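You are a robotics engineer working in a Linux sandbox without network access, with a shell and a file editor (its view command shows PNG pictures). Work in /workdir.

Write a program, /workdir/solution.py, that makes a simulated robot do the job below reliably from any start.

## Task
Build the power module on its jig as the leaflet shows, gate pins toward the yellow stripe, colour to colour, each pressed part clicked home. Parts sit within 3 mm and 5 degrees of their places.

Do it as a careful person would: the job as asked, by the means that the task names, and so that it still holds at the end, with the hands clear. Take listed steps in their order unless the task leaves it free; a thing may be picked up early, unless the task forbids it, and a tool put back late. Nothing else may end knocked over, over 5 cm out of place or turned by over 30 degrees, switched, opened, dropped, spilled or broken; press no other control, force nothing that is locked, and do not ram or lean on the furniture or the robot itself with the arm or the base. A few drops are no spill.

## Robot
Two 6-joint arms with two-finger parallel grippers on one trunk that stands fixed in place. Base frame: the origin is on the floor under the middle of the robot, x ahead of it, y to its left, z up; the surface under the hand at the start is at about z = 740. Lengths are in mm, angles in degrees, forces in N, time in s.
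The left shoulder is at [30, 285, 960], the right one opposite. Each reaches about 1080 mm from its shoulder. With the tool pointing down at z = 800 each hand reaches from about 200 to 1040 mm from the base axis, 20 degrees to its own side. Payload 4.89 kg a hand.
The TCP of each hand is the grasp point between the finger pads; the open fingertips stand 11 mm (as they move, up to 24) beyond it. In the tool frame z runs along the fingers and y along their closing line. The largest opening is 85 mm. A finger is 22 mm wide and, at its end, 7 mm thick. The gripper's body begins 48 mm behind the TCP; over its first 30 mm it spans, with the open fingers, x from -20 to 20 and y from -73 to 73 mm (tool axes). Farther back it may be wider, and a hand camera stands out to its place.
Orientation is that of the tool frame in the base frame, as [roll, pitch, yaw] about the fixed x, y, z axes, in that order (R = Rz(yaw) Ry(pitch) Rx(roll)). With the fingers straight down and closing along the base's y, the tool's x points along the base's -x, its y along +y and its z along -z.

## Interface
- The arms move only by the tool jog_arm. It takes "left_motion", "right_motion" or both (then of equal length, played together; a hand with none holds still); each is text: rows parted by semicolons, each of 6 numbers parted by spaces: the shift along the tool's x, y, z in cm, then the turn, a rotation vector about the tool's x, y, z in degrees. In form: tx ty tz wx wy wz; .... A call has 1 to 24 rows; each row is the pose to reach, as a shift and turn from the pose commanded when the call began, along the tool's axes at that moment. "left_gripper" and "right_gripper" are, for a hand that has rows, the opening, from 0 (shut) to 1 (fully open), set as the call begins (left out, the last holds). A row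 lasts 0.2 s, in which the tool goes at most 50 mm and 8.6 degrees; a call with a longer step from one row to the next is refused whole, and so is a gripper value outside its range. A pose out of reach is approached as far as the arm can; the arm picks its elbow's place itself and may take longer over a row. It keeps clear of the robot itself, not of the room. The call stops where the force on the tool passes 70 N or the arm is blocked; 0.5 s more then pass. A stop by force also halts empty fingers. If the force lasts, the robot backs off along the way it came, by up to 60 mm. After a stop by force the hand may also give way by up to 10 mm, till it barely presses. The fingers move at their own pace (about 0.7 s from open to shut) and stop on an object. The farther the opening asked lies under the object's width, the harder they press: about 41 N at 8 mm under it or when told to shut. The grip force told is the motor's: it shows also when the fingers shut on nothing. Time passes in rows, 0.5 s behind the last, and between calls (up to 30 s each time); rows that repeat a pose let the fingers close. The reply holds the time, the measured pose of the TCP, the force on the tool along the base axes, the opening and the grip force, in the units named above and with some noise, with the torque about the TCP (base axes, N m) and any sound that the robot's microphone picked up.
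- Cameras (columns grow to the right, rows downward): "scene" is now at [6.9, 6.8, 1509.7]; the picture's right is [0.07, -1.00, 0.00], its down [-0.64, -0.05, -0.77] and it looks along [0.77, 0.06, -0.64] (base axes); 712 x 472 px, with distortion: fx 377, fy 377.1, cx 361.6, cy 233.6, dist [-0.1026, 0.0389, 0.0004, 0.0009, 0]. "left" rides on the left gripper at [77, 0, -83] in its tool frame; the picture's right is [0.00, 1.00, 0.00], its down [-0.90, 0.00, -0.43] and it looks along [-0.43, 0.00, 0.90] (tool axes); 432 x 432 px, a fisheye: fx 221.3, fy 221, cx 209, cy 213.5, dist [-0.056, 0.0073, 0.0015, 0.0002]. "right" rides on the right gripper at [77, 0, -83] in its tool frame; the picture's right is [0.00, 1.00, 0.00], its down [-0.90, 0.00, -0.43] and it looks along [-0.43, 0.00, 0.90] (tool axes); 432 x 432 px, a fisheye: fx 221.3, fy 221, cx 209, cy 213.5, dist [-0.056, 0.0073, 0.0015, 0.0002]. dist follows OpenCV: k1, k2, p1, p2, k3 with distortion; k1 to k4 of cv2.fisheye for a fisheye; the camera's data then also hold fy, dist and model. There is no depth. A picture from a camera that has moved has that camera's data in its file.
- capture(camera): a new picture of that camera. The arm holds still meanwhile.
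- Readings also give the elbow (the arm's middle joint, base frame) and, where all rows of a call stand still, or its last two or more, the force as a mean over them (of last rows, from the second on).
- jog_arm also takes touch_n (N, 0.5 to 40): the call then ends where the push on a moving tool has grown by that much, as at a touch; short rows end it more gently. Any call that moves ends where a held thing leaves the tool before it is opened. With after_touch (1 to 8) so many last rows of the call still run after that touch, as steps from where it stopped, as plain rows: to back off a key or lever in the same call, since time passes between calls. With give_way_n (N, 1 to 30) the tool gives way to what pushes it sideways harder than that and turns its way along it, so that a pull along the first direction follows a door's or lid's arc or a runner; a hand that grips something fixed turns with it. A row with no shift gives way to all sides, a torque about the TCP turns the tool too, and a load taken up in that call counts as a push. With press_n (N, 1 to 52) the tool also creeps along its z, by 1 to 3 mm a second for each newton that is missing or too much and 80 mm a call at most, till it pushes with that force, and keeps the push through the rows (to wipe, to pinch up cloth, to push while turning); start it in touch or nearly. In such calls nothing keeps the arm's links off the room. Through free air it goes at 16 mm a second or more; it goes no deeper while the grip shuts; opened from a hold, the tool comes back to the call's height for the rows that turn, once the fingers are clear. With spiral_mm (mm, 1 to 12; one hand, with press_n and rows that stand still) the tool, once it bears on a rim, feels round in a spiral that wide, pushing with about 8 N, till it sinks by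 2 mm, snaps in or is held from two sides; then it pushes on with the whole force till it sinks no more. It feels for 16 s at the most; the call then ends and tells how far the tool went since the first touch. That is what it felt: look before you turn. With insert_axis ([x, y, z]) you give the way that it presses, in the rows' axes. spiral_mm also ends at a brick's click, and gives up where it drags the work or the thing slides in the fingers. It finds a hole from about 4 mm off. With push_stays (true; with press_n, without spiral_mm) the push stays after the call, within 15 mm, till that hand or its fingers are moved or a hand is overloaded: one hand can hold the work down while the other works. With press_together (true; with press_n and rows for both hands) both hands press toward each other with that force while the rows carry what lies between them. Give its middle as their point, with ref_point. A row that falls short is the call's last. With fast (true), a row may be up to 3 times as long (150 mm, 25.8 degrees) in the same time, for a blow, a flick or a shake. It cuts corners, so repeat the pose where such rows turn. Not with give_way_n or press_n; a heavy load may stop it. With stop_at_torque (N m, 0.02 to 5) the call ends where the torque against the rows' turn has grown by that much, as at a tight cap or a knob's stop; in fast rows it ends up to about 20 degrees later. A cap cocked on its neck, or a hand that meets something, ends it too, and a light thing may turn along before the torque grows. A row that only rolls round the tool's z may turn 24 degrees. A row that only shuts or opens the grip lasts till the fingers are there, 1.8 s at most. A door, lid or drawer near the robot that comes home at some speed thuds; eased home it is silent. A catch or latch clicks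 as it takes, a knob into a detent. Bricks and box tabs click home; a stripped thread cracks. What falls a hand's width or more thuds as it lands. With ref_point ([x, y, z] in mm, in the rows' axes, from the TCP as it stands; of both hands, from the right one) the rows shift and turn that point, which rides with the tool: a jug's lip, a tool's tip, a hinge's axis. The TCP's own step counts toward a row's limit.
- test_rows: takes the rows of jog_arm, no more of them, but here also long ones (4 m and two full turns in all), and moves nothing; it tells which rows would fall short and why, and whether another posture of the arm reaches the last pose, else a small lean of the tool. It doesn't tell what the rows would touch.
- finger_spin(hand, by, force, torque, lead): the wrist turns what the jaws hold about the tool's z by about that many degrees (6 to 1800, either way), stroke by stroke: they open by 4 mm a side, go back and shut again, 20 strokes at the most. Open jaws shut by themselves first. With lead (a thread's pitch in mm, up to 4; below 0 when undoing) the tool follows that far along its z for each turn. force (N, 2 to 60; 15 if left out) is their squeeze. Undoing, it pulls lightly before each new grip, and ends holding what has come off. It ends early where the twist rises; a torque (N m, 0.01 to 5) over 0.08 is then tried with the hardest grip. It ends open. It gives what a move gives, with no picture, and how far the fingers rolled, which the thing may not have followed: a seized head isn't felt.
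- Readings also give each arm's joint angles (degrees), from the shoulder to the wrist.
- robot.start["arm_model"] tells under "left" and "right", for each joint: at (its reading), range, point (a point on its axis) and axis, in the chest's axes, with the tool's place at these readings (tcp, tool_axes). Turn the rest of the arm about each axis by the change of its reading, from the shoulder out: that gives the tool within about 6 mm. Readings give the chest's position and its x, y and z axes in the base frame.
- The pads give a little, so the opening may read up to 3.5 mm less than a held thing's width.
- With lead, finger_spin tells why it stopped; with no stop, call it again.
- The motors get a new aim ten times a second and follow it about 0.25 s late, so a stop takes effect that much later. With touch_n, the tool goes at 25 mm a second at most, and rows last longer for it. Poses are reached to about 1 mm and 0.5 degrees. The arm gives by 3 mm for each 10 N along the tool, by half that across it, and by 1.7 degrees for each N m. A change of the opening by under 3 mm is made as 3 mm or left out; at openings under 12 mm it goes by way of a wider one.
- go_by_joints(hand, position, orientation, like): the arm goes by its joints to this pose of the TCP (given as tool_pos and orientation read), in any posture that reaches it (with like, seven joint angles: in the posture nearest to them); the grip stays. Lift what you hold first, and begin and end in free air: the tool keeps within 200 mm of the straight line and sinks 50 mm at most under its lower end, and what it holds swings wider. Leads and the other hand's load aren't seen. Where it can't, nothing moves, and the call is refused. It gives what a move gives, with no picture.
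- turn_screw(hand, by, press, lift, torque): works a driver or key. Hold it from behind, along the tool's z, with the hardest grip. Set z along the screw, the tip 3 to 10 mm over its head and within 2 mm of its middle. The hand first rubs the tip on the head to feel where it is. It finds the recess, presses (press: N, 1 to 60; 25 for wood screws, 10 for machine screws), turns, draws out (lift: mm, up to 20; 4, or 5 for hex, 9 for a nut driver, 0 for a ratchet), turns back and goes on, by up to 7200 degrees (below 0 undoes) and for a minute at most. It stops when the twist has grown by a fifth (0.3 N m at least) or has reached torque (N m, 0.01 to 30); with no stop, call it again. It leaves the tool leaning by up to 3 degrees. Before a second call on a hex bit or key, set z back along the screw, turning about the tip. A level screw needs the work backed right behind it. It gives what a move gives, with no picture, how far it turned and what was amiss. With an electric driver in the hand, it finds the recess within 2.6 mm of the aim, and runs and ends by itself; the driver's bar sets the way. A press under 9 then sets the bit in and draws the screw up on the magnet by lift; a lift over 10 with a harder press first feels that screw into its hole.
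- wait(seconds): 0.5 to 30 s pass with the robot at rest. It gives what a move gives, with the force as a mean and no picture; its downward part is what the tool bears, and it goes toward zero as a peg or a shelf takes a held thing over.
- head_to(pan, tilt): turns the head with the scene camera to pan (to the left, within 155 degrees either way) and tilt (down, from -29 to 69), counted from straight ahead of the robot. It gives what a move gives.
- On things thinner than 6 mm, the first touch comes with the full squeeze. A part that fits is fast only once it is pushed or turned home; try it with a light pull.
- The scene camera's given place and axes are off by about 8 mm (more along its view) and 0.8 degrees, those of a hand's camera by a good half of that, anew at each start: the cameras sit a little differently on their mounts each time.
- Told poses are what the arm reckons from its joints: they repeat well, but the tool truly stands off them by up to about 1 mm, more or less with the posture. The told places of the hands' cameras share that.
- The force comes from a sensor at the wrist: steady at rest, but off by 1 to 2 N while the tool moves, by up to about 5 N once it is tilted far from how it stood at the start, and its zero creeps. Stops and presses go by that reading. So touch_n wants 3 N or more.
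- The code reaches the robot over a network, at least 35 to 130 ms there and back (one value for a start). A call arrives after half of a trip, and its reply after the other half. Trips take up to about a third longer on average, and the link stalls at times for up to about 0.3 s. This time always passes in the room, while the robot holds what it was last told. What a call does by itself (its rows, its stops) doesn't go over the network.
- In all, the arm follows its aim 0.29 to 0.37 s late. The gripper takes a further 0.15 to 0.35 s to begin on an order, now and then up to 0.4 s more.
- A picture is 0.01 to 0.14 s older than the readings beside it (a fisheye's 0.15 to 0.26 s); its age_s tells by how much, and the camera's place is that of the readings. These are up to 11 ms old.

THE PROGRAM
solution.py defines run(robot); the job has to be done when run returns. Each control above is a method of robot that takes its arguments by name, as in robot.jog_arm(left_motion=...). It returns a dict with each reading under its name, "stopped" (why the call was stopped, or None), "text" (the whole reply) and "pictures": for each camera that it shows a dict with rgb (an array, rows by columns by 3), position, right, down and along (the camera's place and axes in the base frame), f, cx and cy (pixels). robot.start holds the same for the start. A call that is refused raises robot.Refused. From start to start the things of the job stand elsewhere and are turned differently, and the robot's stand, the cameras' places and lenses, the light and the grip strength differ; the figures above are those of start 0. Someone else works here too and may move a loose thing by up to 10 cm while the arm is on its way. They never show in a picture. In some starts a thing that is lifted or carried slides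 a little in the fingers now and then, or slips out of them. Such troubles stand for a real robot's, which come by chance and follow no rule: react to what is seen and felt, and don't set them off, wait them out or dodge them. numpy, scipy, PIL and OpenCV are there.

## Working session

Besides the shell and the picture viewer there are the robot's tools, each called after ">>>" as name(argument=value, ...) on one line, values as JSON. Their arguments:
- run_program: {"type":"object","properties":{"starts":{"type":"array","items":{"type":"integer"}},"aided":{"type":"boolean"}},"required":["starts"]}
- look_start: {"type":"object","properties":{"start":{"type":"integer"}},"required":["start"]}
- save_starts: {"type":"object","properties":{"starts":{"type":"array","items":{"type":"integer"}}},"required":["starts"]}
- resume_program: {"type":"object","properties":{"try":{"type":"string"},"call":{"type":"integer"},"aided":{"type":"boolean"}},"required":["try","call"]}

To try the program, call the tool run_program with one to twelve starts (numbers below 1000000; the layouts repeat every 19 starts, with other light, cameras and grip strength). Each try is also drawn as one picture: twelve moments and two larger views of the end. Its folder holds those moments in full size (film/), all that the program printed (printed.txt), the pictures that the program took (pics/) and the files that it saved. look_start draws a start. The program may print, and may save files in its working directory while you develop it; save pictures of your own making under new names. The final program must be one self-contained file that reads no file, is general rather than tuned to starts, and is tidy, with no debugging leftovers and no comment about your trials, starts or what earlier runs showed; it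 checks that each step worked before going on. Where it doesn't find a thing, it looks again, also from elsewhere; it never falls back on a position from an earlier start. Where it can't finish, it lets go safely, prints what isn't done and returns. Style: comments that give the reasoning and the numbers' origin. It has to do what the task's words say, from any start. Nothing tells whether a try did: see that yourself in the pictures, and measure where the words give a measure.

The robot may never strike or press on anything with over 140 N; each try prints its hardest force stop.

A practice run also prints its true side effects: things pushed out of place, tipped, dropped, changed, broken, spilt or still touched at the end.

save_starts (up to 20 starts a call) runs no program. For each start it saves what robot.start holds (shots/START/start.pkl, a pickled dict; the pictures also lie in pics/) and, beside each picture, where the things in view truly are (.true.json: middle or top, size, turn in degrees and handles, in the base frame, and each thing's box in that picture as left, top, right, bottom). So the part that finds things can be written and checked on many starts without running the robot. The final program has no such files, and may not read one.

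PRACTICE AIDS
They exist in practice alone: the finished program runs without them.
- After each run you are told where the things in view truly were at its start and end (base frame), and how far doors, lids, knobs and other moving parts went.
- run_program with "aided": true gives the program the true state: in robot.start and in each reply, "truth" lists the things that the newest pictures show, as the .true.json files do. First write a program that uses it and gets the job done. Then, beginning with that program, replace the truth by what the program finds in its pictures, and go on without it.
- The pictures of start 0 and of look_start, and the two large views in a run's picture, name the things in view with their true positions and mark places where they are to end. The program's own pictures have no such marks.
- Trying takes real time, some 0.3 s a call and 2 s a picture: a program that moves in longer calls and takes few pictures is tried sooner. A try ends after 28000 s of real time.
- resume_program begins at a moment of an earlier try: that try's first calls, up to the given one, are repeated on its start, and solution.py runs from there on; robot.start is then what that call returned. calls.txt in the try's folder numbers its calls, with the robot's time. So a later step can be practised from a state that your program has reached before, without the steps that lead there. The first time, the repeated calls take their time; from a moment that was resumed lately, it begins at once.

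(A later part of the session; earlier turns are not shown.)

```bash
cd /workdir && cat src/i_job.py dev/m2.py
```

```text
# ---------------------------------------------------------------------------------------------- the job

# The leaflet's steps in their order.
SEATS = ([Seat(BASEPLATE, 0, 0, BED_Z, 22, 5, -4, (0, 0, 5)), Seat(FRAME, 0, 0, FRAME_Z, 19, 1, 1, (0, -16, 18))]
         + [Seat(BUSHING, *POSTS[i], FLOOR_Z, 17, 6.5, 11, (0, 0, 18), 1) for i in (0, 3, 1, 2)]
         + [Seat(SUBSTRATE, x, BAY_Y, FLOOR_Z, 16, 9, 19, (0, LUG_Y, 37)) for x in BAYS]
         + [Seat(kind, x, BAY_Y, 29, 10, 7, 12, (0, 0, 38), 1) for kind, x in zip(TERMINALS, (-TERMINAL_X, TERMINAL_X))]
         + [Seat(HEADER, x, HEADER_Y, 29, 10, 7, 11.5, (0, 0, 19), 1) for x in BAYS]
         + [Seat(LID, 0, LID_Y, FRAME_TOP, 21, 9, 1.2, (0, -8, 6), 1)]
         + [Seat(kind, x, BAY_Y + LUG_Y, LID_TOP, 15, 10, 7, (0, 0, 19), 1) for kind, x in zip(COVERS, BAYS)]
         + [Seat(BAR, 0, HEADER_Y, 48, 8, 4.5, 3, (0, 0, 12), 1)])


class Builder:
    def __init__(self, robot):
        self.hands = [Hand(robot, 'left'), Hand(robot, 'right')]
        self.scene = Scene()
        self.move = None            # the last one begun

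    # Looking

    def park(self, hand):
        rest = shift(520, hand.sign * 620, 960) @ POINTING_DOWN
        if distance(hand.T, rest) > 20:
            hand.travel(rest, self.scene.obstacles())

    def use(self, hand):
        """Only one arm is over the bench at a time."""
        for other in self.hands:
            if other is not hand:
                self.park(other)

    def look(self, hand):
        view = hand.view(*hand.photograph())
        return self.scene.balanced(view, [Body(hand.load.shape, hand.T @ hand.load.T)] if hand.load else [])

    def hover(self, hand, point, reach, opening=20.0, bound_for=None):
        """Bring a camera over a point, as steeply as the arm can, and turned to suit the pose that comes next."""
        self.use(hand)
        obstacles = self.scene.obstacles()
        for slant in range(0, 49, 8):
            poses = hand.sight_poses(np.r_[point[:2], BENCH_Z], reach + slant, slant)
            gap, lowest = hand.room(poses, obstacles, (opening,))
            poses = poses[(gap > 10) & (lowest > TRAVEL_HEIGHT + 2)]
            if len(poses) > 3:
                effort = hand.effort(poses) + (0 if bound_for is None else 1.5 * hand.effort(poses, bound_for))
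                return hand.travel(poses[np.argmin(effort)], obstacles, opening)
        raise Setback('the %s hand cannot look at %s' % (hand.side, np.round(point[:2])))

    def sweep(self, stagger=0):
        """Pictures of the whole strip of bench that the arms can reach.  Each shows some 180 mm around."""
        shots = []
        for hand, columns in zip(self.hands, ((50, 300, 550), (-450, -200))):
            for x, y in [(735, y) for y in columns] + [(955, y) for y in columns[::-1]]:
                self.hover(hand, (x, y + stagger), 285)
                shots.append((hand, hand.photograph()))
        return shots

    def get_bearings(self):
        """Find the jig, calibrate both cameras on it, and chart the bench with all parts."""
        scene, shots = self.scene, self.sweep()
        scene.module = [Body(JIG, find_jig([scene.balanced(hand.view(*shot)) for hand, shot in shots]))]
        for hand in self.hands[::-1]:
            self.use(hand)
            views = []
            for goal in calibration_poses(hand, scene.module[0].T, scene.obstacles()):
                hand.travel(goal, scene.obstacles())
                views.append(self.look(hand))
            scene.module[0].T = calibrate(hand, views, scene.module[0].T)
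        views = [scene.balanced(hand.view(*shot)) for hand, shot in shots]
        scene.chart(views)
        scene.recognise(views, [view.eye for view in views], 200)

    def search(self, kind):
        """Look for a missing part: around the places where things were lost, then all over the bench."""
        scene = self.scene
        places = [(x + dx, y + dy) for x, y in scene.hints[::-1] for dx, dy in ((0, 0), (-70, 70), (-70, -70))]
        places += [(x, y + stagger) for stagger in (0, 125) for y in range(-450, 551, 250) for x in (735, 955)]
        scene.hints = []
        for point in map(np.array, places):
            if not scene.missing(kind):
                return
            hand = self.hands[int(point[1] < -50)]
            self.hover(hand, np.clip(point, (650, -520), (955, 620)), 260)
            view = self.look(hand)
            scene.update(view, view.eye, 190)
        if scene.missing(kind):
            raise Setback('a %s is nowhere to be seen' % kind.name)

    # Moving a part

    def plan(self, parts, seat):
        """Of these parts the one that needs the fewest moves, and its first move."""
        planners = [Planner(self.scene, self.hands, part, seat) for part in parts]
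        for stops in range(4):
            for planner in planners:
                move = planner.first_move(planner.part.T, stops)
                if move:
                    dbg('plan', seat.kind.name, 'stops', stops, move.hand.side, 'w', move.grip.width, 'lean', lean_of(planner.part.T @ move.grasp),
                        lean_of(move.target @ move.grasp), 'to', move.target[:3, 3], 'merit', move.merit, len(planner.known))
                    return planner.part, move
        self.scene.strays = []
        raise Setback('no way was found to take the %s' % seat.kind.name)

    def inspect(self, part, move):
        """Look at a part from close above; returns it as it is found there, and the view."""
        kind, place = part.shape, part.middle
        self.hover(move.hand, place, 190 if kind.large else 162, move.opening, part.T @ move.grasp)
        view = self.look(move.hand)
        self.scene.update(view, place, 75)
        found = [body for body in self.scene.loose if body.shape is kind and np.linalg.norm(body.middle - place) < 25]
        if not found:
            self.scene.hints.append(place[:2])
            raise Setback('the %s is no longer where it was' % kind.name)
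        return min(found, key=lambda body: np.linalg.norm(body.middle - place)), view

    def above(self, hand, goal, opening):
        """The pose straight over `goal` at which the hand and its load are at the height for travelling."""
        lowest = hand.room(goal[None], self.scene.obstacles(), (opening,), hand.load, -90)[1][0]
        return raised(goal, max(0, TRAVEL_HEIGHT + 2 - lowest))

    def pick(self, part, move, top_view):
        hand, scene, kind = move.hand, self.scene, part.shape
        hand.travel(self.above(hand, part.T @ move.grasp, move.grip.width), scene.obstacles(), move.opening)
        view = self.look(hand)
        steep = view.eye[2] - BENCH_Z > 0.5 * np.linalg.norm(view.eye - part.middle)
        part.T, quality = fit(part, [top_view, view][:1 + steep], scene.bodies, FLAT)
        dbg('hover fit', steep, quality, fit(part, [view], scene.bodies, (0,) * 6, reaches=(2.5,))[1],
            Flat(view, part.middle, kind.radius + 25, 1.0).likeness(part), part.middle)
        goal = part.T @ move.grasp
        touched = hand.feel(raised(goal, 12)) or hand.feel(goal, 2.5)
        dbg('at grasp', touched, (inverse(goal) @ hand.T)[:3, 3], rotation_vector(inverse(goal) @ hand.T))
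        if distance(hand.T, goal) > 3:
            raise Setback('a finger met something on its way to the %s' % kind.name)
        self.take(part, move)
        scene.loose.remove(part)
        if part.T[2, 3] > BENCH_Z + 8 and kind.large:
            scene.props.append(plain_block(raised(part.T, BENCH_Z - part.T[2, 3]), *(kind.high - kind.low)[:2], 12))

    def take(self, part, move):
        """Shut the fingers on a part.  The pads give, so the opening may read 3.5 mm less than its width."""
        hand = move.hand
        hand.grip(0)
        if not max(1.0, move.grip.width - 3.5) < hand.opening < move.grip.width + 1.5:
            dbg('opening', hand.opening)
            hand.grip(move.opening)
            raise Setback('the fingers did not close on the %s as they should' % part.shape.name)
        hand.load = Body(part.shape, centred(inverse(hand.T) @ part.T, move))

    def set_down(self, move, target):
        hand, scene = move.hand, self.scene
        goal = target @ inverse(hand.load.T)
        hand.travel(self.above(hand, goal, hand.opening), scene.obstacles())
        touched = hand.feel(raised(goal, 9)) or hand.feel(raised(goal, -3), 1.2)
        dbg('set down', touched, hand.T[2, 3] - goal[2, 3], hand.force)
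        scene.loose.append(Body(hand.load.shape, target))
        hand.load = None
        hand.grip(opening_for(move.grip, 3))

    # Fitting a part

    def locate_module(self, view, held=()):
        """Set the module where this view shows it, which takes out the error of this arm in this posture."""
        module = self.scene.module
        T, quality = fit(module[0], [view], [*self.scene.bodies, *held], FLAT,
                         riders=[body for body in module[1:] if body.shape.large])
        change = T @ np.linalg.inv(module[0].T)
        dbg('module', quality, T[:3, 3] - module[0].T[:3, 3], heading_of(T) - heading_of(module[0].T))
        if quality < 0.5:
            raise Setback('the module does not look as it should')
        for body in module:
            body.T = change @ body.T
        return change

    def insert(self, move, seat):
        """Bring the held part into its seat, with a light push only."""
        hand, scene, kind = move.hand, self.scene, seat.kind
        for _ in range(3):
            hand.travel(raised(move.target, seat.entry + 9) @ inverse(hand.load.T), scene.obstacles())
            view = self.look(hand)
            held = Body(kind, hand.T @ hand.load.T)
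            if kind.large:          # it may have slid, and a small turn tells at its ends
                held.T, quality = fit(held, [view], scene.bodies, (5, 1, 8, 1, 5, 2), hand.T[:3, :3], (8, 4, 2.5, 1.5))
                dbg('in hand', quality, (inverse(hand.T) @ held.T)[:3, 3] - hand.load.T[:3, 3], rotation_vector(inverse(hand.T) @ held.T @ inverse(hand.load.T)))
                hand.load.T = inverse(hand.T) @ held.T
            move.target = self.locate_module(view, [held]) @ move.target
            goal = move.target @ inverse(hand.load.T)

            def state(tag):
                P = inverse(scene.module[0].T @ seat.offset) @ hand.T @ hand.load.T
                dbg('  ', tag, P[:3, 3], 'F', hand.force, 'o', hand.opening)
                return P[2, 3]

            hand.go(raised(goal, seat.entry + 8))
            hand.feel(raised(goal, -5), 1.5)
            if state('feel') > seat.slack:
                self.look(hand)
                reply = hand.jog([hand.aim] * 3, press_n=9, spiral_mm=3)
                state('spiral ' + ' | '.join(extra(reply))[42:175])
            if hand.T[2, 3] - goal[2, 3] < seat.slack:
                self.look(hand)
                return
        raise Setback('the %s does not go into its seat' % kind.name)

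    def press_home(self, move, seat, clicks):
        """Push on the part with the fingertips, since it would slide between the pads; tells if it is home."""
        hand = move.hand
        opening = 0 if seat.kind is not HEADER else 4.5 if move.grip.width < 10 else 14.5     # beside its pins
        goal = pose(hand.T[:3, :3], apply(move.target, seat.top)) @ shift(0, 0, -fingertip(opening))
        hand.go(raised(hand.aim, goal[2, 3] + 25 - hand.T[2, 3]))
        for force in (30, 50) if seat.clicks else (6,):
            hand.go(raised(goal, 16), opening, rest=4)
            hand.feel(raised(goal, -4), 2)
            before = hand.T[2, 3] - goal[2, 3]
            hand.jog([hand.aim] * 8, press_n=force)
            height = hand.T[2, 3] - goal[2, 3]
            dbg('   press', force, before, height, hand.force, hand.opening)
            hand.go(raised(hand.aim, 30))
            if hand.clicks >= clicks:
                break
        return True

    def recover(self, move):
        """Get back to empty hands, high over the bench.  A part that is still held goes back to where it was."""
        for hand in self.hands:
            if hand.load and hand.holds:
                self.set_down(move, move.source)
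            elif hand.load:
                self.scene.hints.append((hand.T @ hand.load.T)[:2, 3])
                hand.load = None
            hand.go(raised(hand.aim, max(0, BENCH_Z + 110 - hand.T[2, 3])))

    def advance(self, seat):
        """One pick and place toward filling a seat; tells if it is filled."""
        scene = self.scene
        for kind in KINDS:
            if scene.missing(kind) and (scene.hints or kind is seat.kind):
                self.search(kind)
        part, move = self.plan([body for body in scene.loose if body.shape is seat.kind], seat)
        for _ in range(2):
            hand = move.hand
            part, view = self.inspect(part, move)
            part, move = self.plan([part], seat)
            if move.hand is hand:
                break
        self.move, move.source = move, part.T
        self.pick(part, move, view)
        if not move.final:
            self.set_down(move, move.target)
            return False
        clicks = move.hand.clicks + seat.clicks
        self.insert(move, seat)
        move.hand.load = None
        move.hand.grip(opening_for(move.grip, 2.5))
        scene.module.append(Body(seat.kind, move.target))
        self.press_home(move, seat, clicks)
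        self.hover(hand, move.target[:3, 3], 185)
        self.look(hand)
        return True

    def fit_part(self, seat):
        for _ in range(12):
            try:
                if self.advance(seat):
                    return
            except Setback as setback:
                print(setback)
                self.recover(self.move)
        raise Setback('gave up')


def centred(T, move):
    """A held part's pose in the tool's frame, once the pads have drawn it to their middle and squared it."""
    line = apply(pose(T[:3, :3]), move.grip.line)
    line *= np.sign(line[1])
    middle = apply(T, move.grip.middle)
    return nudged(T, np.r_[0, -middle[1], 0, np.degrees(np.cross(line, Y))], middle)
def extra(r): return [l for l in r['text'].split('\n') if not l.startswith(('time','left_','right_','chest','head pan','left joints','right joints'))]
def BIAS(kind): return (0, 0)
def snapshot(b, n):
    sc = b.scene; ref = lambda x: (KINDS.index(x.shape) if x.shape in KINDS else -1, x.T) if isinstance(x.shape, Kind) else (tuple(x.shape.high), x.T)
    _pk.dump(dict(n=n, call=len(_REC.log) - 1, hands=[(h.mounts, h.mount_error) for h in b.hands], outline=sc.outline,
        **{k: [ref(x) for x in getattr(sc, k)] for k in ('module', 'loose', 'props', 'strays')}, easel=ref(sc.easel)), open('snap%d.pkl' % n, 'wb'))
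def run(robot):
    b = Builder(robot); b.get_bearings()
    print('missing', [k.name for k in KINDS if b.scene.missing(k)])
    for n, seat in enumerate(SEATS[:LAST]):
        snapshot(b, n); dbg('=====', n, seat.kind.name)
        b.fit_part(seat)
    snapshot(b, LAST)
    for h in b.hands: b.park(h)
LAST = 19
```

```bash
cd /workdir && cat src/e_arm.py src/h_plan.py
```

```text
# ---------------------------------------------------------------------------------------------- arms

# The arm's build, read off the joint axes in robot.start['arm_model'].
SHOULDER = np.array([60.0, 420.0, 960.0])       # of the left arm; the right one is its mirror image
UPPER_ARM, FOREARM, SIDE_STEP, WRIST_STEP, HAND_LENGTH = 425.0, 392.0, 134.0, 100.0, 242.0
WRIST_RADIUS = 72.0             # the housings of the wrist joints, with 5 mm to spare
WIDEST = 85.0
ROW_LENGTH, ROW_TURN, ROW_COUNT = 44.0, 7.6, 24     # a little under the limits of jog_arm
POINTING_DOWN = turn(Y, 180)
TOUCH = 3.5                     # the force sensor is off by up to 2 N while the tool moves
TRAVEL_HEIGHT = 46.0            # the tallest loose part is 38 mm high, and may not be where it was last seen


class Hand:
    """One arm with its gripper and its camera."""

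    def __init__(self, robot, side):
        self.robot, self.side, self.sign = robot, side, 1 if side == 'left' else -1
        self.shoulder = SHOULDER * (1, self.sign, 1)
        self.limits = np.delete(np.array(robot.start['arm_model'][side]['range']), 2, 0)
        self.limits[2, 0], self.limits[4] = 9, (25, 155)    # near a straight elbow or wrist, small moves need fast joints
        self.clicks = 0                     # how many have been heard while this hand moved
        self.read(robot.start)
        self.aim = self.T                   # the commanded pose, from which the rows of a call count
        self.mounts = [inverse(self.T) @ told_pose(robot.start['pictures'][side])]
        self.mount = self.mounts[0]         # the camera in the tool's frame, as told
        self.mount_error = np.eye(4)        # from the told camera to the true one
        self.load = None                    # the held part, in the tool's frame
        self.holds = False                  # whether the fingers still have it

    def read(self, reply):
        rotation = Rotation.from_euler('xyz', reply[self.side + '_orientation'], degrees=True).as_matrix()
        self.T = pose(rotation, reply[self.side + '_tool_pos'])
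        self.opening = max(0.0, min(WIDEST, reply[self.side + '_opening']))
        self.force = np.array(reply.get(self.side + '_mean force', reply[self.side + '_force']), float)
        self.clicks += len(re.findall('snap|click', str(reply.get('heard', ''))))
        if reply.get('heard'): dbg('heard', reply['heard'])

    # Kinematics, for arrays of tool poses

    def posture(self, poses):
        """Joint angles (elbow up), the degrees left to the nearest limit, and the middles of the wrist's housings."""
        side, along, across = self.sign, poses[:, :3, 2], poses[:, :3, 0]
        wrist = poses[:, :3, 3] - HAND_LENGTH * along
        away = wrist - self.shoulder
        heading = np.arctan2(away[:, 1], away[:, 0]) \
            + side * np.arcsin(SIDE_STEP / np.maximum(np.hypot(away[:, 0], away[:, 1]), SIDE_STEP))
        ahead = np.c_[np.cos(heading), np.sin(heading), 0 * heading]
        outward = side * np.cross(Z, ahead)
        dip = np.arctan2(-np.sum(along * ahead, 1), -along[:, 2])
        step = np.cos(dip)[:, None] * ahead - np.sin(dip)[:, None] * Z
        knee = wrist - WRIST_STEP * step
        radius, height = np.sum((knee - self.shoulder) * ahead, 1), knee[:, 2] - self.shoulder[2]
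        span = np.hypot(radius, height)
        elbow = np.arccos(np.clip((span ** 2 - UPPER_ARM ** 2 - FOREARM ** 2) / (2 * UPPER_ARM * FOREARM), -1, 1))
        lift = np.arctan2(radius, height) - np.arctan2(FOREARM * np.sin(elbow), UPPER_ARM + FOREARM * np.cos(elbow))
        swing = np.arccos(np.clip(-np.sum(along * outward, 1), -1, 1))
        roll = side * np.arctan2(np.sum(np.cross(step, across) * along, 1), -np.sum(step * across, 1))
        joints = np.degrees(np.c_[-side * heading, lift, elbow, lift + elbow - dip, swing, roll])
        leeway = np.minimum(joints - self.limits[:, 0], self.limits[:, 1] - joints).min(1)
        # The wrist also keeps away from the trunk and from where the other arm rests; 5 mm count as a degree.
        leeway = np.minimum(leeway, np.minimum(side * wrist[:, 1] + 350, wrist[:, 0] - 380) / 5)
        return joints, leeway, np.stack([wrist, knee, knee + SIDE_STEP * outward], 1)

    def orientation(self, joints):
        """The tool's orientations for an array of joint angles."""
        side = self.sign
        angles = np.c_[-side * joints[:, 0], joints[:, 1] + joints[:, 2] - joints[:, 3], side * joints[:, 4]]
        flange = np.array([[-1, 0, 0], [0, 0, -side], [0, -side, 0]])
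        return Rotation.from_euler('ZYX', angles, degrees=True).as_matrix() @ flange \
            @ Rotation.from_euler('z', -side * joints[:, 5:], degrees=True).as_matrix()

    def room(self, poses, obstacles, openings, load=None, leeway=5.0):
        """For each pose: the least gap to the obstacles (negative if out of reach), and the hand's least height.

        The pads are meant to come near the bench, so its gap counts only for the rest of the arm.
        """
        _, left_over, housings = self.posture(poses)
        possible = left_over > leeway
        gap, lowest = np.full(len(poses), -1.0), np.zeros(len(poses))
        if possible.any():
            poses, housings = poses[possible], housings[possible]
            rows = hand_rows(min(openings), max(openings))
            count = len(rows)
            own = Blocks(rows + block_rows([load] if load else []) + [((0, 0, 0), np.eye(3), (0, 0, 0), WRIST_RADIUS)] * 3)
            middles = np.einsum('nij,mj->nmi', poses[:, :3, :3], own.middles) + poses[:, None, :3, 3]
            middles[:, -3:] = housings
            axes = poses[:, None, :3, :3] @ own.axes
            heights = middles[..., 2] - np.sum(np.abs(axes[:, :, 2]) * own.halves, -1) - own.radii - BENCH_Z
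            arm_heights = np.c_[heights[:, 2:count], heights[:, -3:]].min(1)
            gap[possible] = np.minimum(gaps(middles, axes, own.halves, own.radii, obstacles), arm_heights)
            lowest[possible] = heights.min(1)
        return gap, lowest

    def path(self, start, goal, timing=1.0):
        """Poses on the straight line, four to a row.  The wrist's joints turn evenly, or late or early."""
        ends = self.posture(np.array([start, goal]))[0]
        rows = max(1, math.ceil(distance(start, goal) / ROW_LENGTH), math.ceil(angle_between(start, goal) / ROW_TURN))
        while True:
            share = np.linspace(0, 1, 4 * rows + 1)[:, None]
            turned = share ** timing if timing >= 1 else 1 - (1 - share) ** (1 / timing)
            poses = np.tile(np.eye(4), (len(share), 1, 1))
            poses[:, :3, 3] = start[:3, 3] + share * (goal[:3, 3] - start[:3, 3])
            poses[:, :3, :3] = self.orientation(ends[0] + turned * (ends[1] - ends[0]))
            if all(angle_between(a, b) < ROW_TURN for a, b in zip(poses[::4], poses[4::4])):
                return poses
            rows += 1

    # Moves

    def jog(self, poses, opening=None, **options):
        """One call of jog_arm."""
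        steps = [inverse(self.aim) @ T for T in poses]
        options[self.side + '_motion'] = '; '.join(
            ' '.join('%.4f' % value for value in (*step[:3, 3] / 10, *rotation_vector(step))) for step in steps)
        if opening is not None:
            options[self.side + '_gripper'] = min(1.0, max(0.0, opening / WIDEST))
        reply = self.robot.jog_arm(**options)
        self.read(reply)
        # The commanded pose is not told.  The arm stops up to half a millimetre beside it, anew at each move, so
        # only a third of what is amiss is taken over; all of it after a stop or a press, which reset that pose.
        amiss = inverse(poses[-1]) @ self.T
        share = 1 if reply['stopped'] or 'press_n' in options or distance(poses[-1], self.T) > 2.5 else 1 / 3
        self.aim = poses[-1] @ shift(*share * amiss[:3, 3]) @ turn(rotation_vector(amiss), share)
        self.holds = bool(self.load) and self.opening > 1 and 'left the tool' not in str(reply['stopped'])
        if self.load and not self.holds:
            raise Setback('the %s slipped out of the fingers' % self.load.shape.name)
        return reply

    def follow(self, poses, opening=None):
        """Move through free air."""
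        for first in range(0, len(poses), ROW_COUNT):
            reply = self.jog(poses[first:first + ROW_COUNT], opening)
            if reply['stopped'] or 'out of reach' in reply['text']:
                raise Setback('the %s arm stopped on its way: %s' % (self.side, reply['stopped'] or 'out of reach'))

    def go(self, goal, opening=None, rest=0):
        """Move straight to a pose, and stay there for `rest` rows."""
        self.follow([*self.path(self.aim, goal)[4::4], *[goal] * rest], opening)

    def feel(self, goal, pace=5.0):
        """Move to a nearby pose by `pace` mm a row; tells whether something was touched on the way."""
        start, count = self.aim, math.ceil(distance(self.aim, goal) / pace + 1e-6)
        change = np.r_[goal[:3, 3] - start[:3, 3], rotation_vector(goal @ inverse(start))]
        poses = [nudged(start, change * min(1, row / count), start[:3, 3]) for row in range(1, count + 2)]
        return any(self.jog(poses[first:first + ROW_COUNT], touch_n=TOUCH)['stopped']
                   for first in range(0, len(poses), ROW_COUNT))

    def grip(self, opening):
        self.jog([self.aim], opening)

    def route(self, start, goal, obstacles, openings):
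        """The lowest way across that is clear, as the poses between going straight up and straight down."""
        for height in BENCH_Z + np.arange(70, 330, 12):
            ends = [raised(T, max(0, height - T[2, 3])) for T in (start, goal)]
            for timing in (1, 2, 0.5):
                poses = self.path(*ends, timing)
                gap, lowest = self.room(poses, obstacles, openings, self.load, 0)
                if gap.min() > 8 and lowest.min() > TRAVEL_HEIGHT:
                    return poses
                if gap.min() >= 0:
                    break           # it is within reach, so only more height can help
        return None

    def travel(self, goal, obstacles, opening=None):
        """Go up, across and down.  The opening changes on the way across."""
        openings = (self.opening, self.opening if opening is None else opening)
        poses = self.route(self.T, goal, obstacles, openings)
        if poses is None:
            raise Setback('the %s arm has no clear way' % self.side)
        if distance(self.T, poses[0]) > 2:
            self.go(poses[0])
        if distance(poses[-1], goal) > 2:
            self.follow(poses[4::4], opening)
            self.go(goal, rest=1)
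        else:
            self.follow([*poses[4::4], goal, goal], opening)

    # Pictures

    def photograph(self):
        """A picture and the opening.  The camera's told pose has less noise than the tool's, so it replaces it."""
        picture = self.robot.capture(camera=self.side)['pictures'][self.side]
        self.mounts.append(inverse(self.T) @ told_pose(picture))
        mean = np.mean(self.mounts, 0)
        self.mount = pose(Rotation.from_matrix(mean[:3, :3]).as_matrix(), mean[:3, 3])
        self.T = told_pose(picture) @ inverse(self.mount)
        return picture, self.opening

    def view(self, picture, opening):
        told = told_pose(picture)
        return View(picture, told @ self.mount_error, told @ inverse(self.mount), opening)

    def sight_poses(self, point, reach, slant, bearing=0.0, pitch=0.0):
        """Tool poses, all round the line of sight, that put the camera `reach` away from a point.

        The line is `slant` off the vertical, toward the shoulder or `bearing` beside it.  The fingers are parallel
        to it, or turned by `pitch` about their closing line, which brings the point nearer to the picture's middle.
        """
        line = turn(apply(turn(Z, bearing), unit(np.cross(Z, self.shoulder - point))), slant)
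        poses = np.array([line @ turn(Z, yaw) @ POINTING_DOWN @ turn(Y, pitch) for yaw in range(0, 360, 15)])
        poses[:, :3, 3] = point + reach * line[:3, 2] - poses[:, :3, :3] @ (self.mount @ self.mount_error)[:3, 3]
        return poses

    def effort(self, poses, start=None):
        """How far the joints have to turn to these poses."""
        joints = self.posture(np.concatenate([[self.T if start is None else start], poses]))[0]
        return np.abs(joints[1:] - joints[0]).max(1)

# ---------------------------------------------------------------------------------------------- planning

STEEPEST = 61.0                 # the hand leans no further than this: its wrist would meet the bench
LEAST_GAP = 1.0


class Seat:
    """A part's place in the module, in the jig's frame."""

    def __init__(self, kind, x, y, z, entry, slack, floor, top, clicks=0):
        self.kind, self.offset = kind, shift(x, y, z)
        self.entry = entry          # how far above its place the part can first touch the module
        self.slack = slack          # a part that has sunk to this height is in
        self.floor = floor          # the fingertips stay above this height of the part
        self.top = np.array(top)    # the point of the part that the fingertips push on
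        self.clicks = clicks        # how often it clicks as it goes home


def floor_of(T, spare):
    """The bench as a plane in a part's own frame, `spare` higher: the normal, and the level along it."""
    return (*T[2, :3].round(3), round(BENCH_Z - T[2, 3] + spare, 1))


@functools.lru_cache(maxsize=400)
def grasps(kind, grip, floors, steepest):
    """Tool poses, in the part's frame, that take it by a grip and keep the fingertips above each floor.

    The closing line stays level.  Only for a plate, which has no other grip to offer when it lies far away,
    may it slope.  Returns the poses and their merits, the best first.
    """
    normals, levels = np.array(floors)[:, :3], np.array(floors)[:, 3]
    poses, merits = [], []
    slopes_ = (0, -6, 6, -12, 12, -18, 18) if kind.large and min(steepest) > 45 else (0,)
    for angle, slope in itertools.product(np.arange(-60, 61, 7.5), slopes_):
        along = apply(turn(grip.line, angle), -unit(normals[0] - grip.line * (normals[0] @ grip.line)))
        leans = np.degrees(np.arccos(np.clip(-normals @ along, -1, 1)))
        if np.abs(normals @ grip.line).max() > 0.1 or np.any(leans > steepest):
            continue
        across = np.cross(grip.line, along)
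        u, v = grip.face @ along, grip.face @ across
        lag = grip.width / 2 * abs(math.sin(math.radians(slope)))       # one fingertip is behind the other
        for offset in grip.offsets:
            corners = grip.middle + np.outer((offset - 11, offset + 11), across)
            deepest = min(np.min((levels - corners @ normals.T) / (normals @ along)) - 1.5 * lag,
                          u[np.abs(v - offset) <= 11].max(initial=-99) + 4 + lag,
                          np.min((kind.corners - grip.middle) @ along) + 34 + 99 * kind.large)
            for depth in (deepest, deepest - 4):
                held = (np.abs(v - offset) <= 11) & (u < depth - lag) & (u > depth - 36)
                share = held.sum() / min(len(u), 130)
                if share > 0.2:
                    merit = 3 * min(share, 0.7) - 0.08 * abs(offset if kind.large else v[held].mean()) ** 0.9 \
                        - 0.02 * abs(offset) - 0.1 * (deepest - depth) - np.sum(leans ** 2) / 3000 - 0.15 * abs(slope)
                    T = pose(np.c_[across, grip.line, along], grip.middle + offset * across) @ turn(X, slope) \
                        @ shift(0, 0, depth - fingertip(grip.width))
                    poses += [T, T @ turn(Z, 180)]
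                    merits += [merit] * 2
    order = np.argsort(merits, kind='stable')[::-1]
    return np.array(poses).reshape(-1, 4, 4)[order], np.array(merits)[order]


class Move:
    """One pick and place: `grasp` is the tool in the part's frame, `target` where the part is to go."""

    def __init__(self, hand, grip, spare, grasp, target, merit, final=False):
        self.hand, self.grip, self.grasp, self.target, self.merit, self.final = hand, grip, grasp, target, merit, final
        self.opening = opening_for(grip, spare)


def opening_for(grip, spare):
    """An opening that leaves `spare` on either side.  Under 12 mm the fingers would go by way of a wider one."""
    return max(14.0, grip.width + 2 * spare)


class Planner:
    """Finds the first of the fewest moves that bring a loose part into its seat.

    The last move takes the part from above, so that the push goes straight along the fingers.  The moves
    before it set the part down on a free spot: nearer, turned, upright, or within the other hand's reach.
    """

    def __init__(self, scene, hands, part, seat):
        self.scene, self.hands, self.part, self.kind, self.seat = scene, hands, part, part.shape, seat
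        self.targets = [scene.module[0].T @ seat.offset @ turn(Z, angle) for angle in self.kind.turns]
        self.obstacles = scene.obstacles(without=part)
        self.known = {}

    def comfort(self, hand, poses, openings, load=None):
        """A merit for the room around each pose; minus infinity where the hand cannot go there and leave."""
        gap = hand.room(poses, self.obstacles, openings, load)[0]
        leeway = np.minimum(hand.posture(poses)[1], hand.posture(raised(poses, 55))[1] + 3)
        return np.where((gap > LEAST_GAP) & (leeway > 5), -1.2 / np.clip(gap, 1, 12) - 4 / np.clip(leeway, 5, 25), -np.inf)

    def picks(self, hand, grip, T, poses, merits, count):
        """The best grasps that can be taken at pose T: (grasps, merits, spare room beside the pads)."""
        for spare in (4.5, 2.5):
            total = merits + self.comfort(hand, T @ poses, (grip.width, opening_for(grip, spare))) + 0.2 * spare
            best = [i for i in np.argsort(-total)[:count] if np.isfinite(total[i])]
            if best:
                return poses[best], total[best], spare
        return poses[:0], merits[:0], 0

    def seatings(self, floor):
        """For each hand and grip, the grasps that fit at the seat.  The hand leans only if it has to."""
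        if floor not in self.known:
            for steepest in (1, 16, 31):
                self.known[floor] = found = []
                for hand, grip, target in itertools.product(self.hands, self.kind.grips, self.targets):
                    poses, merits = grasps(self.kind, grip, (floor, (0, 0, 1, self.seat.floor)), (steepest,) * 2)
                    if len(poses) and not grip.for_carrying:
                        merits = merits + self.comfort(hand, target @ poses, (grip.width, opening_for(grip, 2.5)))
                        # The camera should hang over the module, not beyond its end.
                        eyes = apply(inverse(self.scene.module[0].T), (target @ poses @ hand.mount)[:, :3, 3])
                        merits -= np.maximum(np.abs(eyes[:, 0]) - 90, 0) / 60
                        fits = np.isfinite(merits)
                        if fits.any():
                            found.append((hand, grip, target, poses[fits], merits[fits]))
                if found:
                    break
        return self.known[floor]

    def insertion(self, T):
        if T[2, 2] < 0.9:
            return None
        moves = []
        for hand, grip, target, poses, merits in self.seatings(floor_of(T, 0.7)):
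            poses, merits, spare = self.picks(hand, grip, T, poses, merits, 1)
            moves += [Move(hand, grip, spare, grasp, target, merit, True) for grasp, merit in zip(poses, merits)]
        return max(moves, key=lambda move: move.merit, default=None)

    def spots(self):
        """Free places on the bench, roomy ones near the way from the part to the module first."""
        points = np.array([(x, y, BENCH_Z) for x in range(640, 941, 12) for y in range(-520, 621, 12)])
        local = np.einsum('fij,nfi->nfj', self.obstacles.axes, points[:, None] - self.obstacles.middles)
        free = np.linalg.norm(local - np.clip(local, -self.obstacles.halves, self.obstacles.halves), axis=-1).min(1)
        edge = np.array([self.scene.inside(point) for point in points])
        way = np.linalg.norm(points - self.part.middle, axis=1) + np.linalg.norm(points - self.targets[0][:3, 3], axis=1)
        merit = np.minimum(free, self.kind.radius + 45) + np.minimum(edge, 90) / 3 - way / 20 \
            - np.maximum(points[:, 0] - 760, 0) / 8
        merit[(free < min(self.kind.radius, 30) + 8) | (edge < 45)] = -np.inf
        chosen = []
        while len(chosen) < 12 and np.isfinite(merit.max()):
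            chosen.append(points[merit.argmax()])
            merit[np.linalg.norm(points - chosen[-1], axis=1) < 55] = -np.inf
        return chosen

    def transfers(self, T, spot, rest):
        """The best move from pose T to each of a dozen ways of resting on a spot."""
        targets = np.array([self.kind.resting(rest, *spot[:2], yaw) for yaw in range(0, 360, 30)])
        free = np.array([self.scene.fits(Body(self.kind, target), self.obstacles) for target in targets])
        best = {}
        for hand, grip in itertools.product(self.hands, self.kind.grips):
            key = (hand, grip, T.tobytes(), rest.tobytes())
                floors = (floor_of(T, 0.7), floor_of(targets[0], 1.2 - 9 * (T[2, 3] > BENCH_Z + 8 and self.kind.large)))
                self.known[key] = self.picks(hand, grip, T, *grasps(self.kind, grip, floors, (STEEPEST,) * 2), 40)
            poses, merits, spare = self.known[key]
            if len(poses) and free.any():
                placed = (targets[free][:, None] @ poses).reshape(-1, 4, 4)
                total = merits + self.comfort(hand, placed, (grip.width, opening_for(grip, 3))).reshape(-1, len(poses))
                total -= hand.effort(placed, T @ poses[0]).reshape(total.shape) / 500 + 0.5 * grip.for_carrying
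                for index, row in zip(np.flatnonzero(free), total):
                    if np.isfinite(row.max()) and (index not in best or row.max() > best[index].merit):
                        best[index] = Move(hand, grip, spare, poses[row.argmax()], targets[index], row.max())
        return list(best.values())

    def first_move(self, T, stops, spots=None):
        """The best first move from pose T if the part is set down `stops` times, with the merit of the whole way."""
        key = (T.tobytes(), stops)
        if key not in self.known and len(self.known) < 1500:       # a hopeless search must come to an end
            self.known[key] = self.insertion(T) if stops == 0 else None
            lying = pose(turn(Z, -heading_of(T))[:3, :3] @ T[:3, :3])
            rests = [UPRIGHT] if stops == 1 else [lying if T[2, 2] > -0.9 else ON_FRONT]
            for spot, rest in itertools.product((spots or self.spots) if stops else [], rests):
                moves = []
                for move in self.transfers(T, spot, rest):
                    after = self.first_move(move.target, stops - 1, [spot] + self.spots[:4])
                    if after:
                        move.merit += after.merit - 0.3 * (after.hand is not move.hand)
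                        moves.append(move)
                if moves:
                    self.known[key] = max(moves, key=lambda move: move.merit)
                    break
        return self.known.get(key)
```

```bash
cd /workdir && cat src/c_vision.py
```

```text
# ---------------------------------------------------------------------------------------------- seeing

PIXEL_GRID = np.stack(np.meshgrid(np.linspace(0.04, 0.96, 30), np.linspace(0.04, 0.96, 30)), -1).reshape(-1, 2)
MISFIT = 4.0                    # a colour that is two tolerances off counts as simply different


def told_pose(picture):
    u, _, vt = np.linalg.svd(np.array([picture['right'], picture['down'], picture['along']], float).T)
    return pose(u @ vt, picture['position'])


def trace(origin, rays, bodies):
    """Cast rays into the models: the distance to the first hit and the colour there (nan: not known)."""
    depth = np.full(len(rays), np.inf)
    colour = np.ones((len(rays), 3), np.float32)
    for body in bodies:
        start, local = apply(inverse(body.T), origin), rays @ body.T[:3, :3]
        for solid in body.shape.solids:
            to_middle = (solid.low + solid.high) / 2 - start
            size = np.sum((solid.high - solid.low) ** 2) / 4
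            near = np.flatnonzero((local @ to_middle) ** 2 >= to_middle @ to_middle - size)
            if not len(near):
                continue
            slope = local[near] @ solid.normals.T
            with np.errstate(divide='ignore', invalid='ignore'):
                reach = (solid.offsets - solid.normals @ start) / slope
            entering = np.where(slope < 0, reach, -np.inf)
            enter, leave = entering.max(1), np.where(slope >= 0, reach, np.inf).min(1)
            hit = (enter < leave) & (enter > 0) & (enter < depth[near])
            depth[near[hit]] = enter[hit]
            if solid.colour is None:
                colour[near[hit]] = np.nan
            else:                   # the light comes from above: an upright face is about half as bright
                up = np.clip(solid.normals @ body.T[2, :3], 0, 1)[entering[hit].argmax(1)]
                colour[near[hit]] = COLOURS[solid.colour] * (0.5 + 0.5 * up[:, None])
    return depth, colour


class View:
    """One picture with the pose of its camera, and the hand in front of it."""

    def __init__(self, picture, T, tool=None, opening=0.0):
        self.T, self.tool, self.opening = T, tool, opening
        self.image = picture['rgb'].astype(np.float32)
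        self.size = np.array(self.image.shape[1::-1])
        self.focal = np.array([picture['f'], picture['fy']])
        self.centre = np.array([picture['cx'], picture['cy']])
        self.lens, self.fisheye = np.array(picture['dist'], float), picture['model'] == 'fisheye'

    @property
    def eye(self):
        return self.T[:3, 3]

    @property
    def hand(self):
        return [] if self.tool is None else [Body(s, self.tool) for s in hand_shapes(round(self.opening * 5) / 5)]

    def project(self, points, T=None):
        T = self.T if T is None else T
        q, k = (points - T[:3, 3]) @ T[:3, :3], self.lens
        if self.fisheye:
            radius = np.maximum(np.hypot(q[..., 0], q[..., 1]), 1e-9)
            angle = np.arctan2(radius, q[..., 2])
            scale = angle * np.polyval([k[3], k[2], k[1], k[0], 1], angle ** 2) / radius
            return q[..., :2] * scale[..., None] * self.focal + self.centre
        a, b = q[..., 0] / q[..., 2], q[..., 1] / q[..., 2]
        r2 = a * a + b * b
        scale = np.polyval([k[4], k[1], k[0], 1], r2)
        return np.stack([a * scale + 2 * k[2] * a * b + k[3] * (r2 + 2 * a * a),
                         b * scale + 2 * k[3] * a * b + k[2] * (r2 + 2 * b * b)], -1) * self.focal + self.centre

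    def rays(self, pixels):
        matrix = np.array([[self.focal[0], 0, self.centre[0]], [0, self.focal[1], self.centre[1]], [0, 0, 1]])
        undistort = cv2.fisheye.undistortPoints if self.fisheye else cv2.undistortPoints
        flat = undistort(np.ascontiguousarray(pixels, float).reshape(-1, 1, 2), matrix, self.lens).reshape(-1, 2)
        return unit(np.c_[flat, np.ones(len(flat))]) @ self.T[:3, :3].T

    def shows(self, pixels, margin=3):
        """Whether pixels lie in the picture; a fisheye is black beyond 220 pixels from its middle."""
        inside = np.all((pixels > margin) & (pixels < self.size - 1 - margin), -1)
        return inside & (np.linalg.norm(pixels - self.centre, axis=-1) < 220 - margin) if self.fisheye else inside

    def sample(self, pixels):
        pixels = pixels.astype(np.float32)
        return cv2.remap(self.image, pixels[..., 0], pixels[..., 1], cv2.INTER_CUBIC)

    def balance(self, bodies, area):
        """Scale the colours so that the bench, as seen inside `area` beside the known things, is (1, 1, 1)."""
        pixels = PIXEL_GRID * self.size
        pixels = pixels[self.shows(pixels)]
        rays = self.rays(pixels)
        points = self.eye + rays * ((BENCH_Z - self.eye[2]) / np.minimum(rays[:, 2:], -1e-6))
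        bare = np.isinf(trace(self.eye, rays, self.hand + bodies)[0])
        inside = bare & np.all((points[:, :2] > area[0]) & (points[:, :2] < area[1]), 1)
        colours = self.sample(pixels[None, inside if inside.sum() > 10 else bare])[0]
        self.image /= np.maximum(np.median(colours, 0), 1)
        return self


# Fine fit: the picture is compared with the ray-traced model on short lines across the model's edges.

STEP = 0.5                      # pixels between the samples of such a line
LINE = np.arange(-6, 6.1, STEP)
BLUR = cv2.getGaussianKernel(9, 0.9 / STEP).T       # the cameras blur by about 0.9 pixels


def slopes(profiles):
    smooth = cv2.filter2D(profiles, -1, BLUR, borderType=cv2.BORDER_REPLICATE)
    return np.gradient(smooth, axis=1)


def peak(scores):
    """Index of each row's maximum, refined by a parabola and counted from the row's middle."""
    rows, best = np.arange(len(scores)), np.clip(scores.argmax(1), 1, scores.shape[1] - 2)
    left, middle, right = scores[rows, best - 1], scores[rows, best], scores[rows, best + 1]
    fraction = np.clip((left - right) / np.minimum(2 * (left - 2 * middle + right), -1e-9), -1, 1)
    return best, best + fraction - scores.shape[1] // 2


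class Edges:
    """Where a picture shows the edges of a body, searched within `reach` pixels of where they should be."""

    def __init__(self, view, body, others, reach):
        shape, R = body.shape, body.T[:3, :3]
        self.view = view
        to_eye = unit(apply(inverse(body.T), view.eye) - shape.points)
        front_1, front_2 = np.sum(shape.normals_1 * to_eye, 1) > 0, np.sum(shape.normals_2 * to_eye, 1) > 0
        points = apply(body.T, shape.points)
        pixels = view.project(points)
        chosen = np.flatnonzero(np.where(shape.outline, front_1 != front_2, front_1 | front_2)
                                & view.shows(pixels, reach + 4))
        bodies = [body] + [b for b in view.hand if b.shape is not shape] + [b for b in others if b is not body]
        if len(chosen):
            sight = points[chosen] - view.eye
            chosen = chosen[trace(view.eye, unit(sight), bodies)[0] > np.linalg.norm(sight, axis=1) - 0.5]
        self.points, self.pixels, self.across = shape.points[chosen], pixels[chosen], np.zeros((len(chosen), 2))
        self.weights, self.expected = np.zeros(len(chosen)), 0
        if len(chosen):
            along = unit(view.project(points[chosen] + 0.1 * shape.tangents[chosen] @ R.T) - self.pixels)
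            self.across = along[:, ::-1] * (-1, 1)
            self.search(along, bodies, reach)

    def search(self, along, bodies, reach):
        view, count = self.view, len(self.pixels)
        lines = self.pixels[:, None] + (LINE[:, None] + np.array([-STEP, STEP])[:, None, None, None] / 4) \
            * self.across[:, None]
        model = trace(view.eye, view.rays(lines), bodies)[1].reshape(2, count, len(LINE), 3).mean(0)
        known = ~np.isnan(model[:, 6:-6]).any((1, 2))
        model = slopes(cv2.filter2D(np.nan_to_num(model, nan=0.3), -1, BLUR, borderType=cv2.BORDER_REPLICATE))
        window = np.exp(-LINE ** 2 / 8)[:, None]            # heeds the two pixels on either side of the edge
        template = model * window
        strength = np.sqrt(np.sum(template * model, (1, 2)))
        extra = int(reach / STEP) + 1
        wide = np.arange(-len(LINE) // 2 + 1 - extra, len(LINE) // 2 + 1 + extra) * STEP
        lines = self.pixels[:, None] + wide[:, None] * self.across[:, None]
        seen = slopes(sum(view.sample(lines + side * along[:, None]) for side in (-0.8, 0, 0.8)) / 3)

        def correlate(profiles):
            windows = np.lib.stride_tricks.sliding_window_view(profiles, len(LINE), axis=1)
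            return windows, np.einsum('nkcl,nlc->nk', windows, template)

        windows, scores = correlate(seen)
        best, offset = peak(scores)
        # The window pulls the peak toward a neighbouring edge; the model matched with itself tells by how much.
        own = peak(correlate(np.pad(model, ((0, 0), (3, 3), (0, 0))))[1])[1]
        rows = np.arange(count)
        energy = np.sqrt(np.sum(windows[rows, best] ** 2 * window.T, (1, 2)))
        likeness = scores[rows, best] / np.maximum(energy * strength, 1e-9)
        useful = known & (strength > 0.06) & (np.abs(own) < 1)
        found = useful & (likeness > 0.6) & (energy > 0.25 * strength) & (np.abs(offset) < extra - 0.5)
        self.pixels = self.pixels + ((offset - own) * STEP)[:, None] * self.across
        self.weights = found * np.clip(np.minimum(energy, strength) / 0.25, 0, 1) * likeness ** 2
        self.expected = int(useful.sum())

    def errors(self, T, camera=None):
        return np.sum((self.view.project(apply(T, self.points), camera) - self.pixels) * self.across, 1)

    def residuals(self, T, camera=None):
        return (self.errors(T, camera) * self.weights)[self.weights > 0]


def solve(residuals, count, reach):
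    """Robust least squares from zero; errors beyond a sixth of the search's reach count less and less."""
    return least_squares(residuals, np.zeros(count), loss='cauchy', f_scale=reach / 6, max_nfev=25, xtol=1e-3).x


# How far a fit may stray, as (x, y, z, about x, about y, about z); zero holds that freedom fast.
FLAT = (5, 5, 0, 0, 0, 10)
LEVEL = (5, 5, 1, 0, 0, 10)
FREE = (5, 5, 5, 10, 10, 10)


def fit(body, views, others, spread, axes=np.eye(3), reaches=(4, 2.5, 1.5), riders=()):
    """The pose that lays the edges of a body, and of the `riders` fixed to it, on those in the views.

    Also returns the share of the edges that agree.
    """
    spread, group = np.array(spread, float), [body, *riders]
    free, change = spread > 0, np.zeros(6)
    others = [b for b in others if b not in group]

    def motion(step):
        total = change.copy()
        total[free] += step
        return nudged(np.eye(4), np.r_[axes @ total[:3], axes @ total[3:]], body.middle)

    for reach in reaches:
        moved = [Body(b.shape, motion(0) @ b.T) for b in group]
        edge_sets = [(Edges(view, now, moved + others, reach), b.T) for view in views for b, now in zip(group, moved)]

        def residuals(step):
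            M = motion(step)        # straying by the whole spread weighs like one edge point 0.3 pixels off
            return np.concatenate([edges.residuals(M @ T) for edges, T in edge_sets]
                                  + [0.3 * (change[free] + step) / spread[free]])

        if free.any():
            change[free] += solve(residuals, free.sum(), reach)
    M = motion(0)
    found = sum(np.sum((edges.weights > 0) & (np.abs(edges.errors(M @ T)) < 1)) for edges, T in edge_sets)
    return M @ body.T, found / max(8, sum(edges.expected for edges, _ in edge_sets))


def shading(body, view):
    """Evidence from the faint marks that face the camera: from -1 for each that is absent to 1 for each that shows."""
    evidence = 0.0
    for normal, dark, light in body.shape.shades:
        dark, light = apply(body.T, np.array(dark, float)), apply(body.T, np.array(light, float))
        facing = (body.T[:3, :3] @ normal) @ unit(view.eye - dark.mean(0))
        if facing > 0.4:
            dark, light = (view.sample(view.project(points)[None]).mean() for points in (dark, light))
            evidence += facing * np.clip((1 - dark / light) / 0.03 - 1, -1, 1)
    return evidence


# Coarse search: the picture is laid flat on the bench and matched with the parts' coloured silhouettes.

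# Least and most brightness of the dull colours, as multiples of the bench's.  Black parts shine up to 0.7.
SHADES = {'bench': (0.80, 1.25), 'black': (0.1, 0.68), 'well': (0.15, 0.8), 'hole': (0.05, 0.55),
          'cream': (1.25, 2.6), 'silver': (1.33, 2.6), 'pink': (0.75, 2.1)}


def misfit(image, name):
    """How unlike a colour each pixel is.  Shade and a blur with grey are forgiven, a wrong hue is not."""
    colour, light = COLOURS[name], image.mean(-1)
    darkest, brightest = SHADES.get(name, (0.25 * colour.mean(), 1.35 * colour.mean()))
    tint, tints = colour / colour.mean() - 1, image - light[..., None]
    depth = np.clip(tints @ tint / (tint @ tint + 1e-3), 0.5 * light, 1.4 * light)
    tolerance = 0.03 + 0.05 * light + 0.08 * depth * np.linalg.norm(tint)
    return np.minimum(np.sum((tints - depth[..., None] * tint) ** 2, -1) / tolerance ** 2
                      + ((light - np.clip(light, darkest, brightest)) / (0.02 + 0.06 * light)) ** 2, MISFIT)


class Flat:
    """Part of a view, projected on the bench.  Columns run along the base's x, rows along its y."""

    def __init__(self, view, middle, reach, step, hiding=()):
        self.view, self.low, self.step = view, np.array(middle[:2], float) - reach, step
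        x, y = np.meshgrid(*(low + np.arange(0, 2 * reach, step) for low in self.low))
        self.points = np.stack([x, y, np.full_like(x, BENCH_Z)], -1).astype(float)
        pixels = view.project(self.points)
        self.valid = view.shows(pixels).astype(np.uint8)
        rays = unit(self.points[1::3, 1::3] - view.eye)
        hidden = np.isfinite(trace(view.eye, rays.reshape(-1, 3), view.hand)[0]).reshape(rays.shape[:2])
        self.valid[cv2.dilate(cv2.resize(hidden.astype(np.uint8), x.shape[::-1]), np.ones((5, 5))) > 0] = 0
        for body in hiding:
            self.hide(body)
        self.image = self.evened(view.sample(pixels))
        self.misfit = functools.lru_cache(maxsize=None)(lambda name: misfit(self.image, name))

    def evened(self, image):
        """The image without the soft shadows and the sheen, which spread over 20 mm and more."""
        light = image.mean(-1)
        grey = (self.valid > 0) & (np.ptp(image, axis=-1) < 0.15 * light) & (light > 0.7) & (light < 1.35)
        small = cv2.resize(np.dstack([image, np.ones_like(light)]) * grey[..., None], None, fx=0.25, fy=0.25,
                           interpolation=cv2.INTER_AREA)
        small = cv2.GaussianBlur(small, (0, 0), 20 / self.step / 4) + 0.005
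        return image / cv2.resize(small[..., :3] / small[..., 3:], light.shape[::-1])

    def cells(self, points):
        """Where points in the room fall in this image, as (column, row)."""
        eye = self.view.eye
        scale = (eye[2] - BENCH_Z) / np.maximum(eye[2] - points[..., 2:], 1)
        return (eye[:2] + (points[..., :2] - eye[:2]) * scale - self.low) / self.step

    def paint(self, image, body, value_of, corner=(0, 0)):
        """Fill the outline of each of the body's solids, the highest last."""
        placed = [(apply(body.T, solid.corners), solid) for solid in body.shape.solids]
        for corners, solid in sorted(placed, key=lambda item: item[0][:, 2].max() + item[1].mark):
            if not solid.mark or body.T[2, 2] > 0.5:
                cells = self.cells(corners) - corner
                middle = cells.mean(0)          # the fill takes in its border: draw it in by 0.4 cells
                cells -= 0.4 * unit(cells - middle)
                cv2.fillConvexPoly(image, cv2.convexHull(np.round(cells * 16).astype(np.int32)), value_of(solid),
                                   shift=4)

    def silhouette(self, body, grown=0.0):
        mask = np.zeros_like(self.valid)
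        self.paint(mask, body, lambda solid: 1)
        return cv2.dilate(mask, np.ones((2 * round(grown / self.step) + 1,) * 2)) > 0

    def hide(self, body):
        self.valid[self.silhouette(body, 1.5)] = 0

    def gain(self, name):
        """From -1 where the bench shows to +1 where this colour does; 0 where neither or nothing is seen."""
        return ((self.misfit('bench') - self.misfit(name)) * self.valid / MISFIT).astype(np.float32)

    def in_sight(self, body):
        """The share of a body's outline that this view shows."""
        whole = cv2.contourArea(cv2.convexHull(self.cells(apply(body.T, body.shape.corners)).astype(np.float32)))
        return np.count_nonzero(self.silhouette(body) * self.valid) / whole

    def likeness(self, body):
        """How far the body's outline is filled with its colours (1) rather than with bare bench (-1)."""
        names = sorted({solid.colour for solid in body.shape.solids})
        labels = np.zeros_like(self.valid)
        self.paint(labels, body, lambda solid: names.index(solid.colour) + 1)
        return sum(self.gain(name)[labels == i + 1].sum() for i, name in enumerate(names)) \
            / max(1, np.count_nonzero(labels * self.valid))

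    def seeds(self, kind):
        """Middles of the patches that have the kind's colour and could be as large as it."""
        sizes, footprint = np.sort(kind.high - kind.low), np.prod((kind.high - kind.low)[:2])
        mask = (self.gain(kind.colour) > 0.3).astype(np.uint8)
        mask = cv2.morphologyEx(mask, cv2.MORPH_CLOSE, np.ones((3, 3)))
        _, _, stats, middles = cv2.connectedComponentsWithStats(mask)
        return [self.low + middle * self.step for area, middle in zip(stats[1:, 4] * self.step ** 2, middles[1:])
                if 0.2 * footprint < area < 6 * sizes[1] * sizes[2]]

    def match(self, kind, seed, rests=None, slack=None):
        """The best resting poses of a kind near a seed: a list of (explained mm2, share explained, pose)."""
        names = sorted({solid.colour for solid in kind.solids})
        half = int((1.45 * kind.radius + 6) / self.step) + 2
        slack = int((0.35 * kind.radius + 3 if slack is None else slack) / self.step) + 1
        middle = np.round((seed - self.low) / self.step).astype(int)
        maps = [cv2.getRectSubPix(np.pad(self.gain(name), 1), (2 * (half + slack) + 1,) * 2, tuple(middle + 1.0))
                for name in names]
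        ring_map = -np.maximum(maps[names.index(kind.colour)], 0)       # its colour must not go on around it
        eye, results = self.view.eye, []
        for rest, height in itertools.product(rests or kind.rests, kind.risers):
            shrink = 1 - (apply(kind.resting(rest, 0, 0, 0, height), kind.middle)[2] - BENCH_Z) / (eye[2] - BENCH_Z)
            place = eye[:2] + (self.low + middle * self.step - eye[:2]) * shrink

            def tried(yaw):
                T = kind.resting(rest, *place, yaw, height)
                labels = np.zeros((2 * half + 1,) * 2, np.uint8)
                self.paint(labels, Body(kind, T), lambda solid: names.index(solid.colour) + 1, middle - half)
                ring = (cv2.dilate(labels, np.ones((5, 5))) > 0) & (labels == 0)
                score = sum(cv2.matchTemplate(gain, mask.astype(np.float32), cv2.TM_CCORR) for gain, mask in
                            [(ring_map, ring)] + [(gain, labels == i + 1) for i, gain in enumerate(maps)])
                _, best, _, cell = cv2.minMaxLoc(score)
                T = shift(*(np.array(cell) - slack) * self.step * shrink, 0) @ T
                return best * self.step ** 2, best / max(1, np.count_nonzero(labels)), T, yaw

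            span = 360 if abs(rest[2, 2]) < 0.5 else (kind.turns + (360,))[1]
            coarse = 15 if kind.radius < 40 else 7.5
            best = max(map(tried, np.arange(0, span, coarse)), key=lambda r: r[0])
            yaws = [best[3] + d for d in (0, -coarse / 3, coarse / 3)]
            results.append(max(map(tried, yaws), key=lambda r: r[0])[:3])
            if span == 360:         # the ends of a part may differ little: keep the reversed pose as a rival
                results.append(max((tried(yaw + 180) for yaw in yaws), key=lambda r: r[0])[:3])
        return sorted(results, key=lambda r: -r[0])
```

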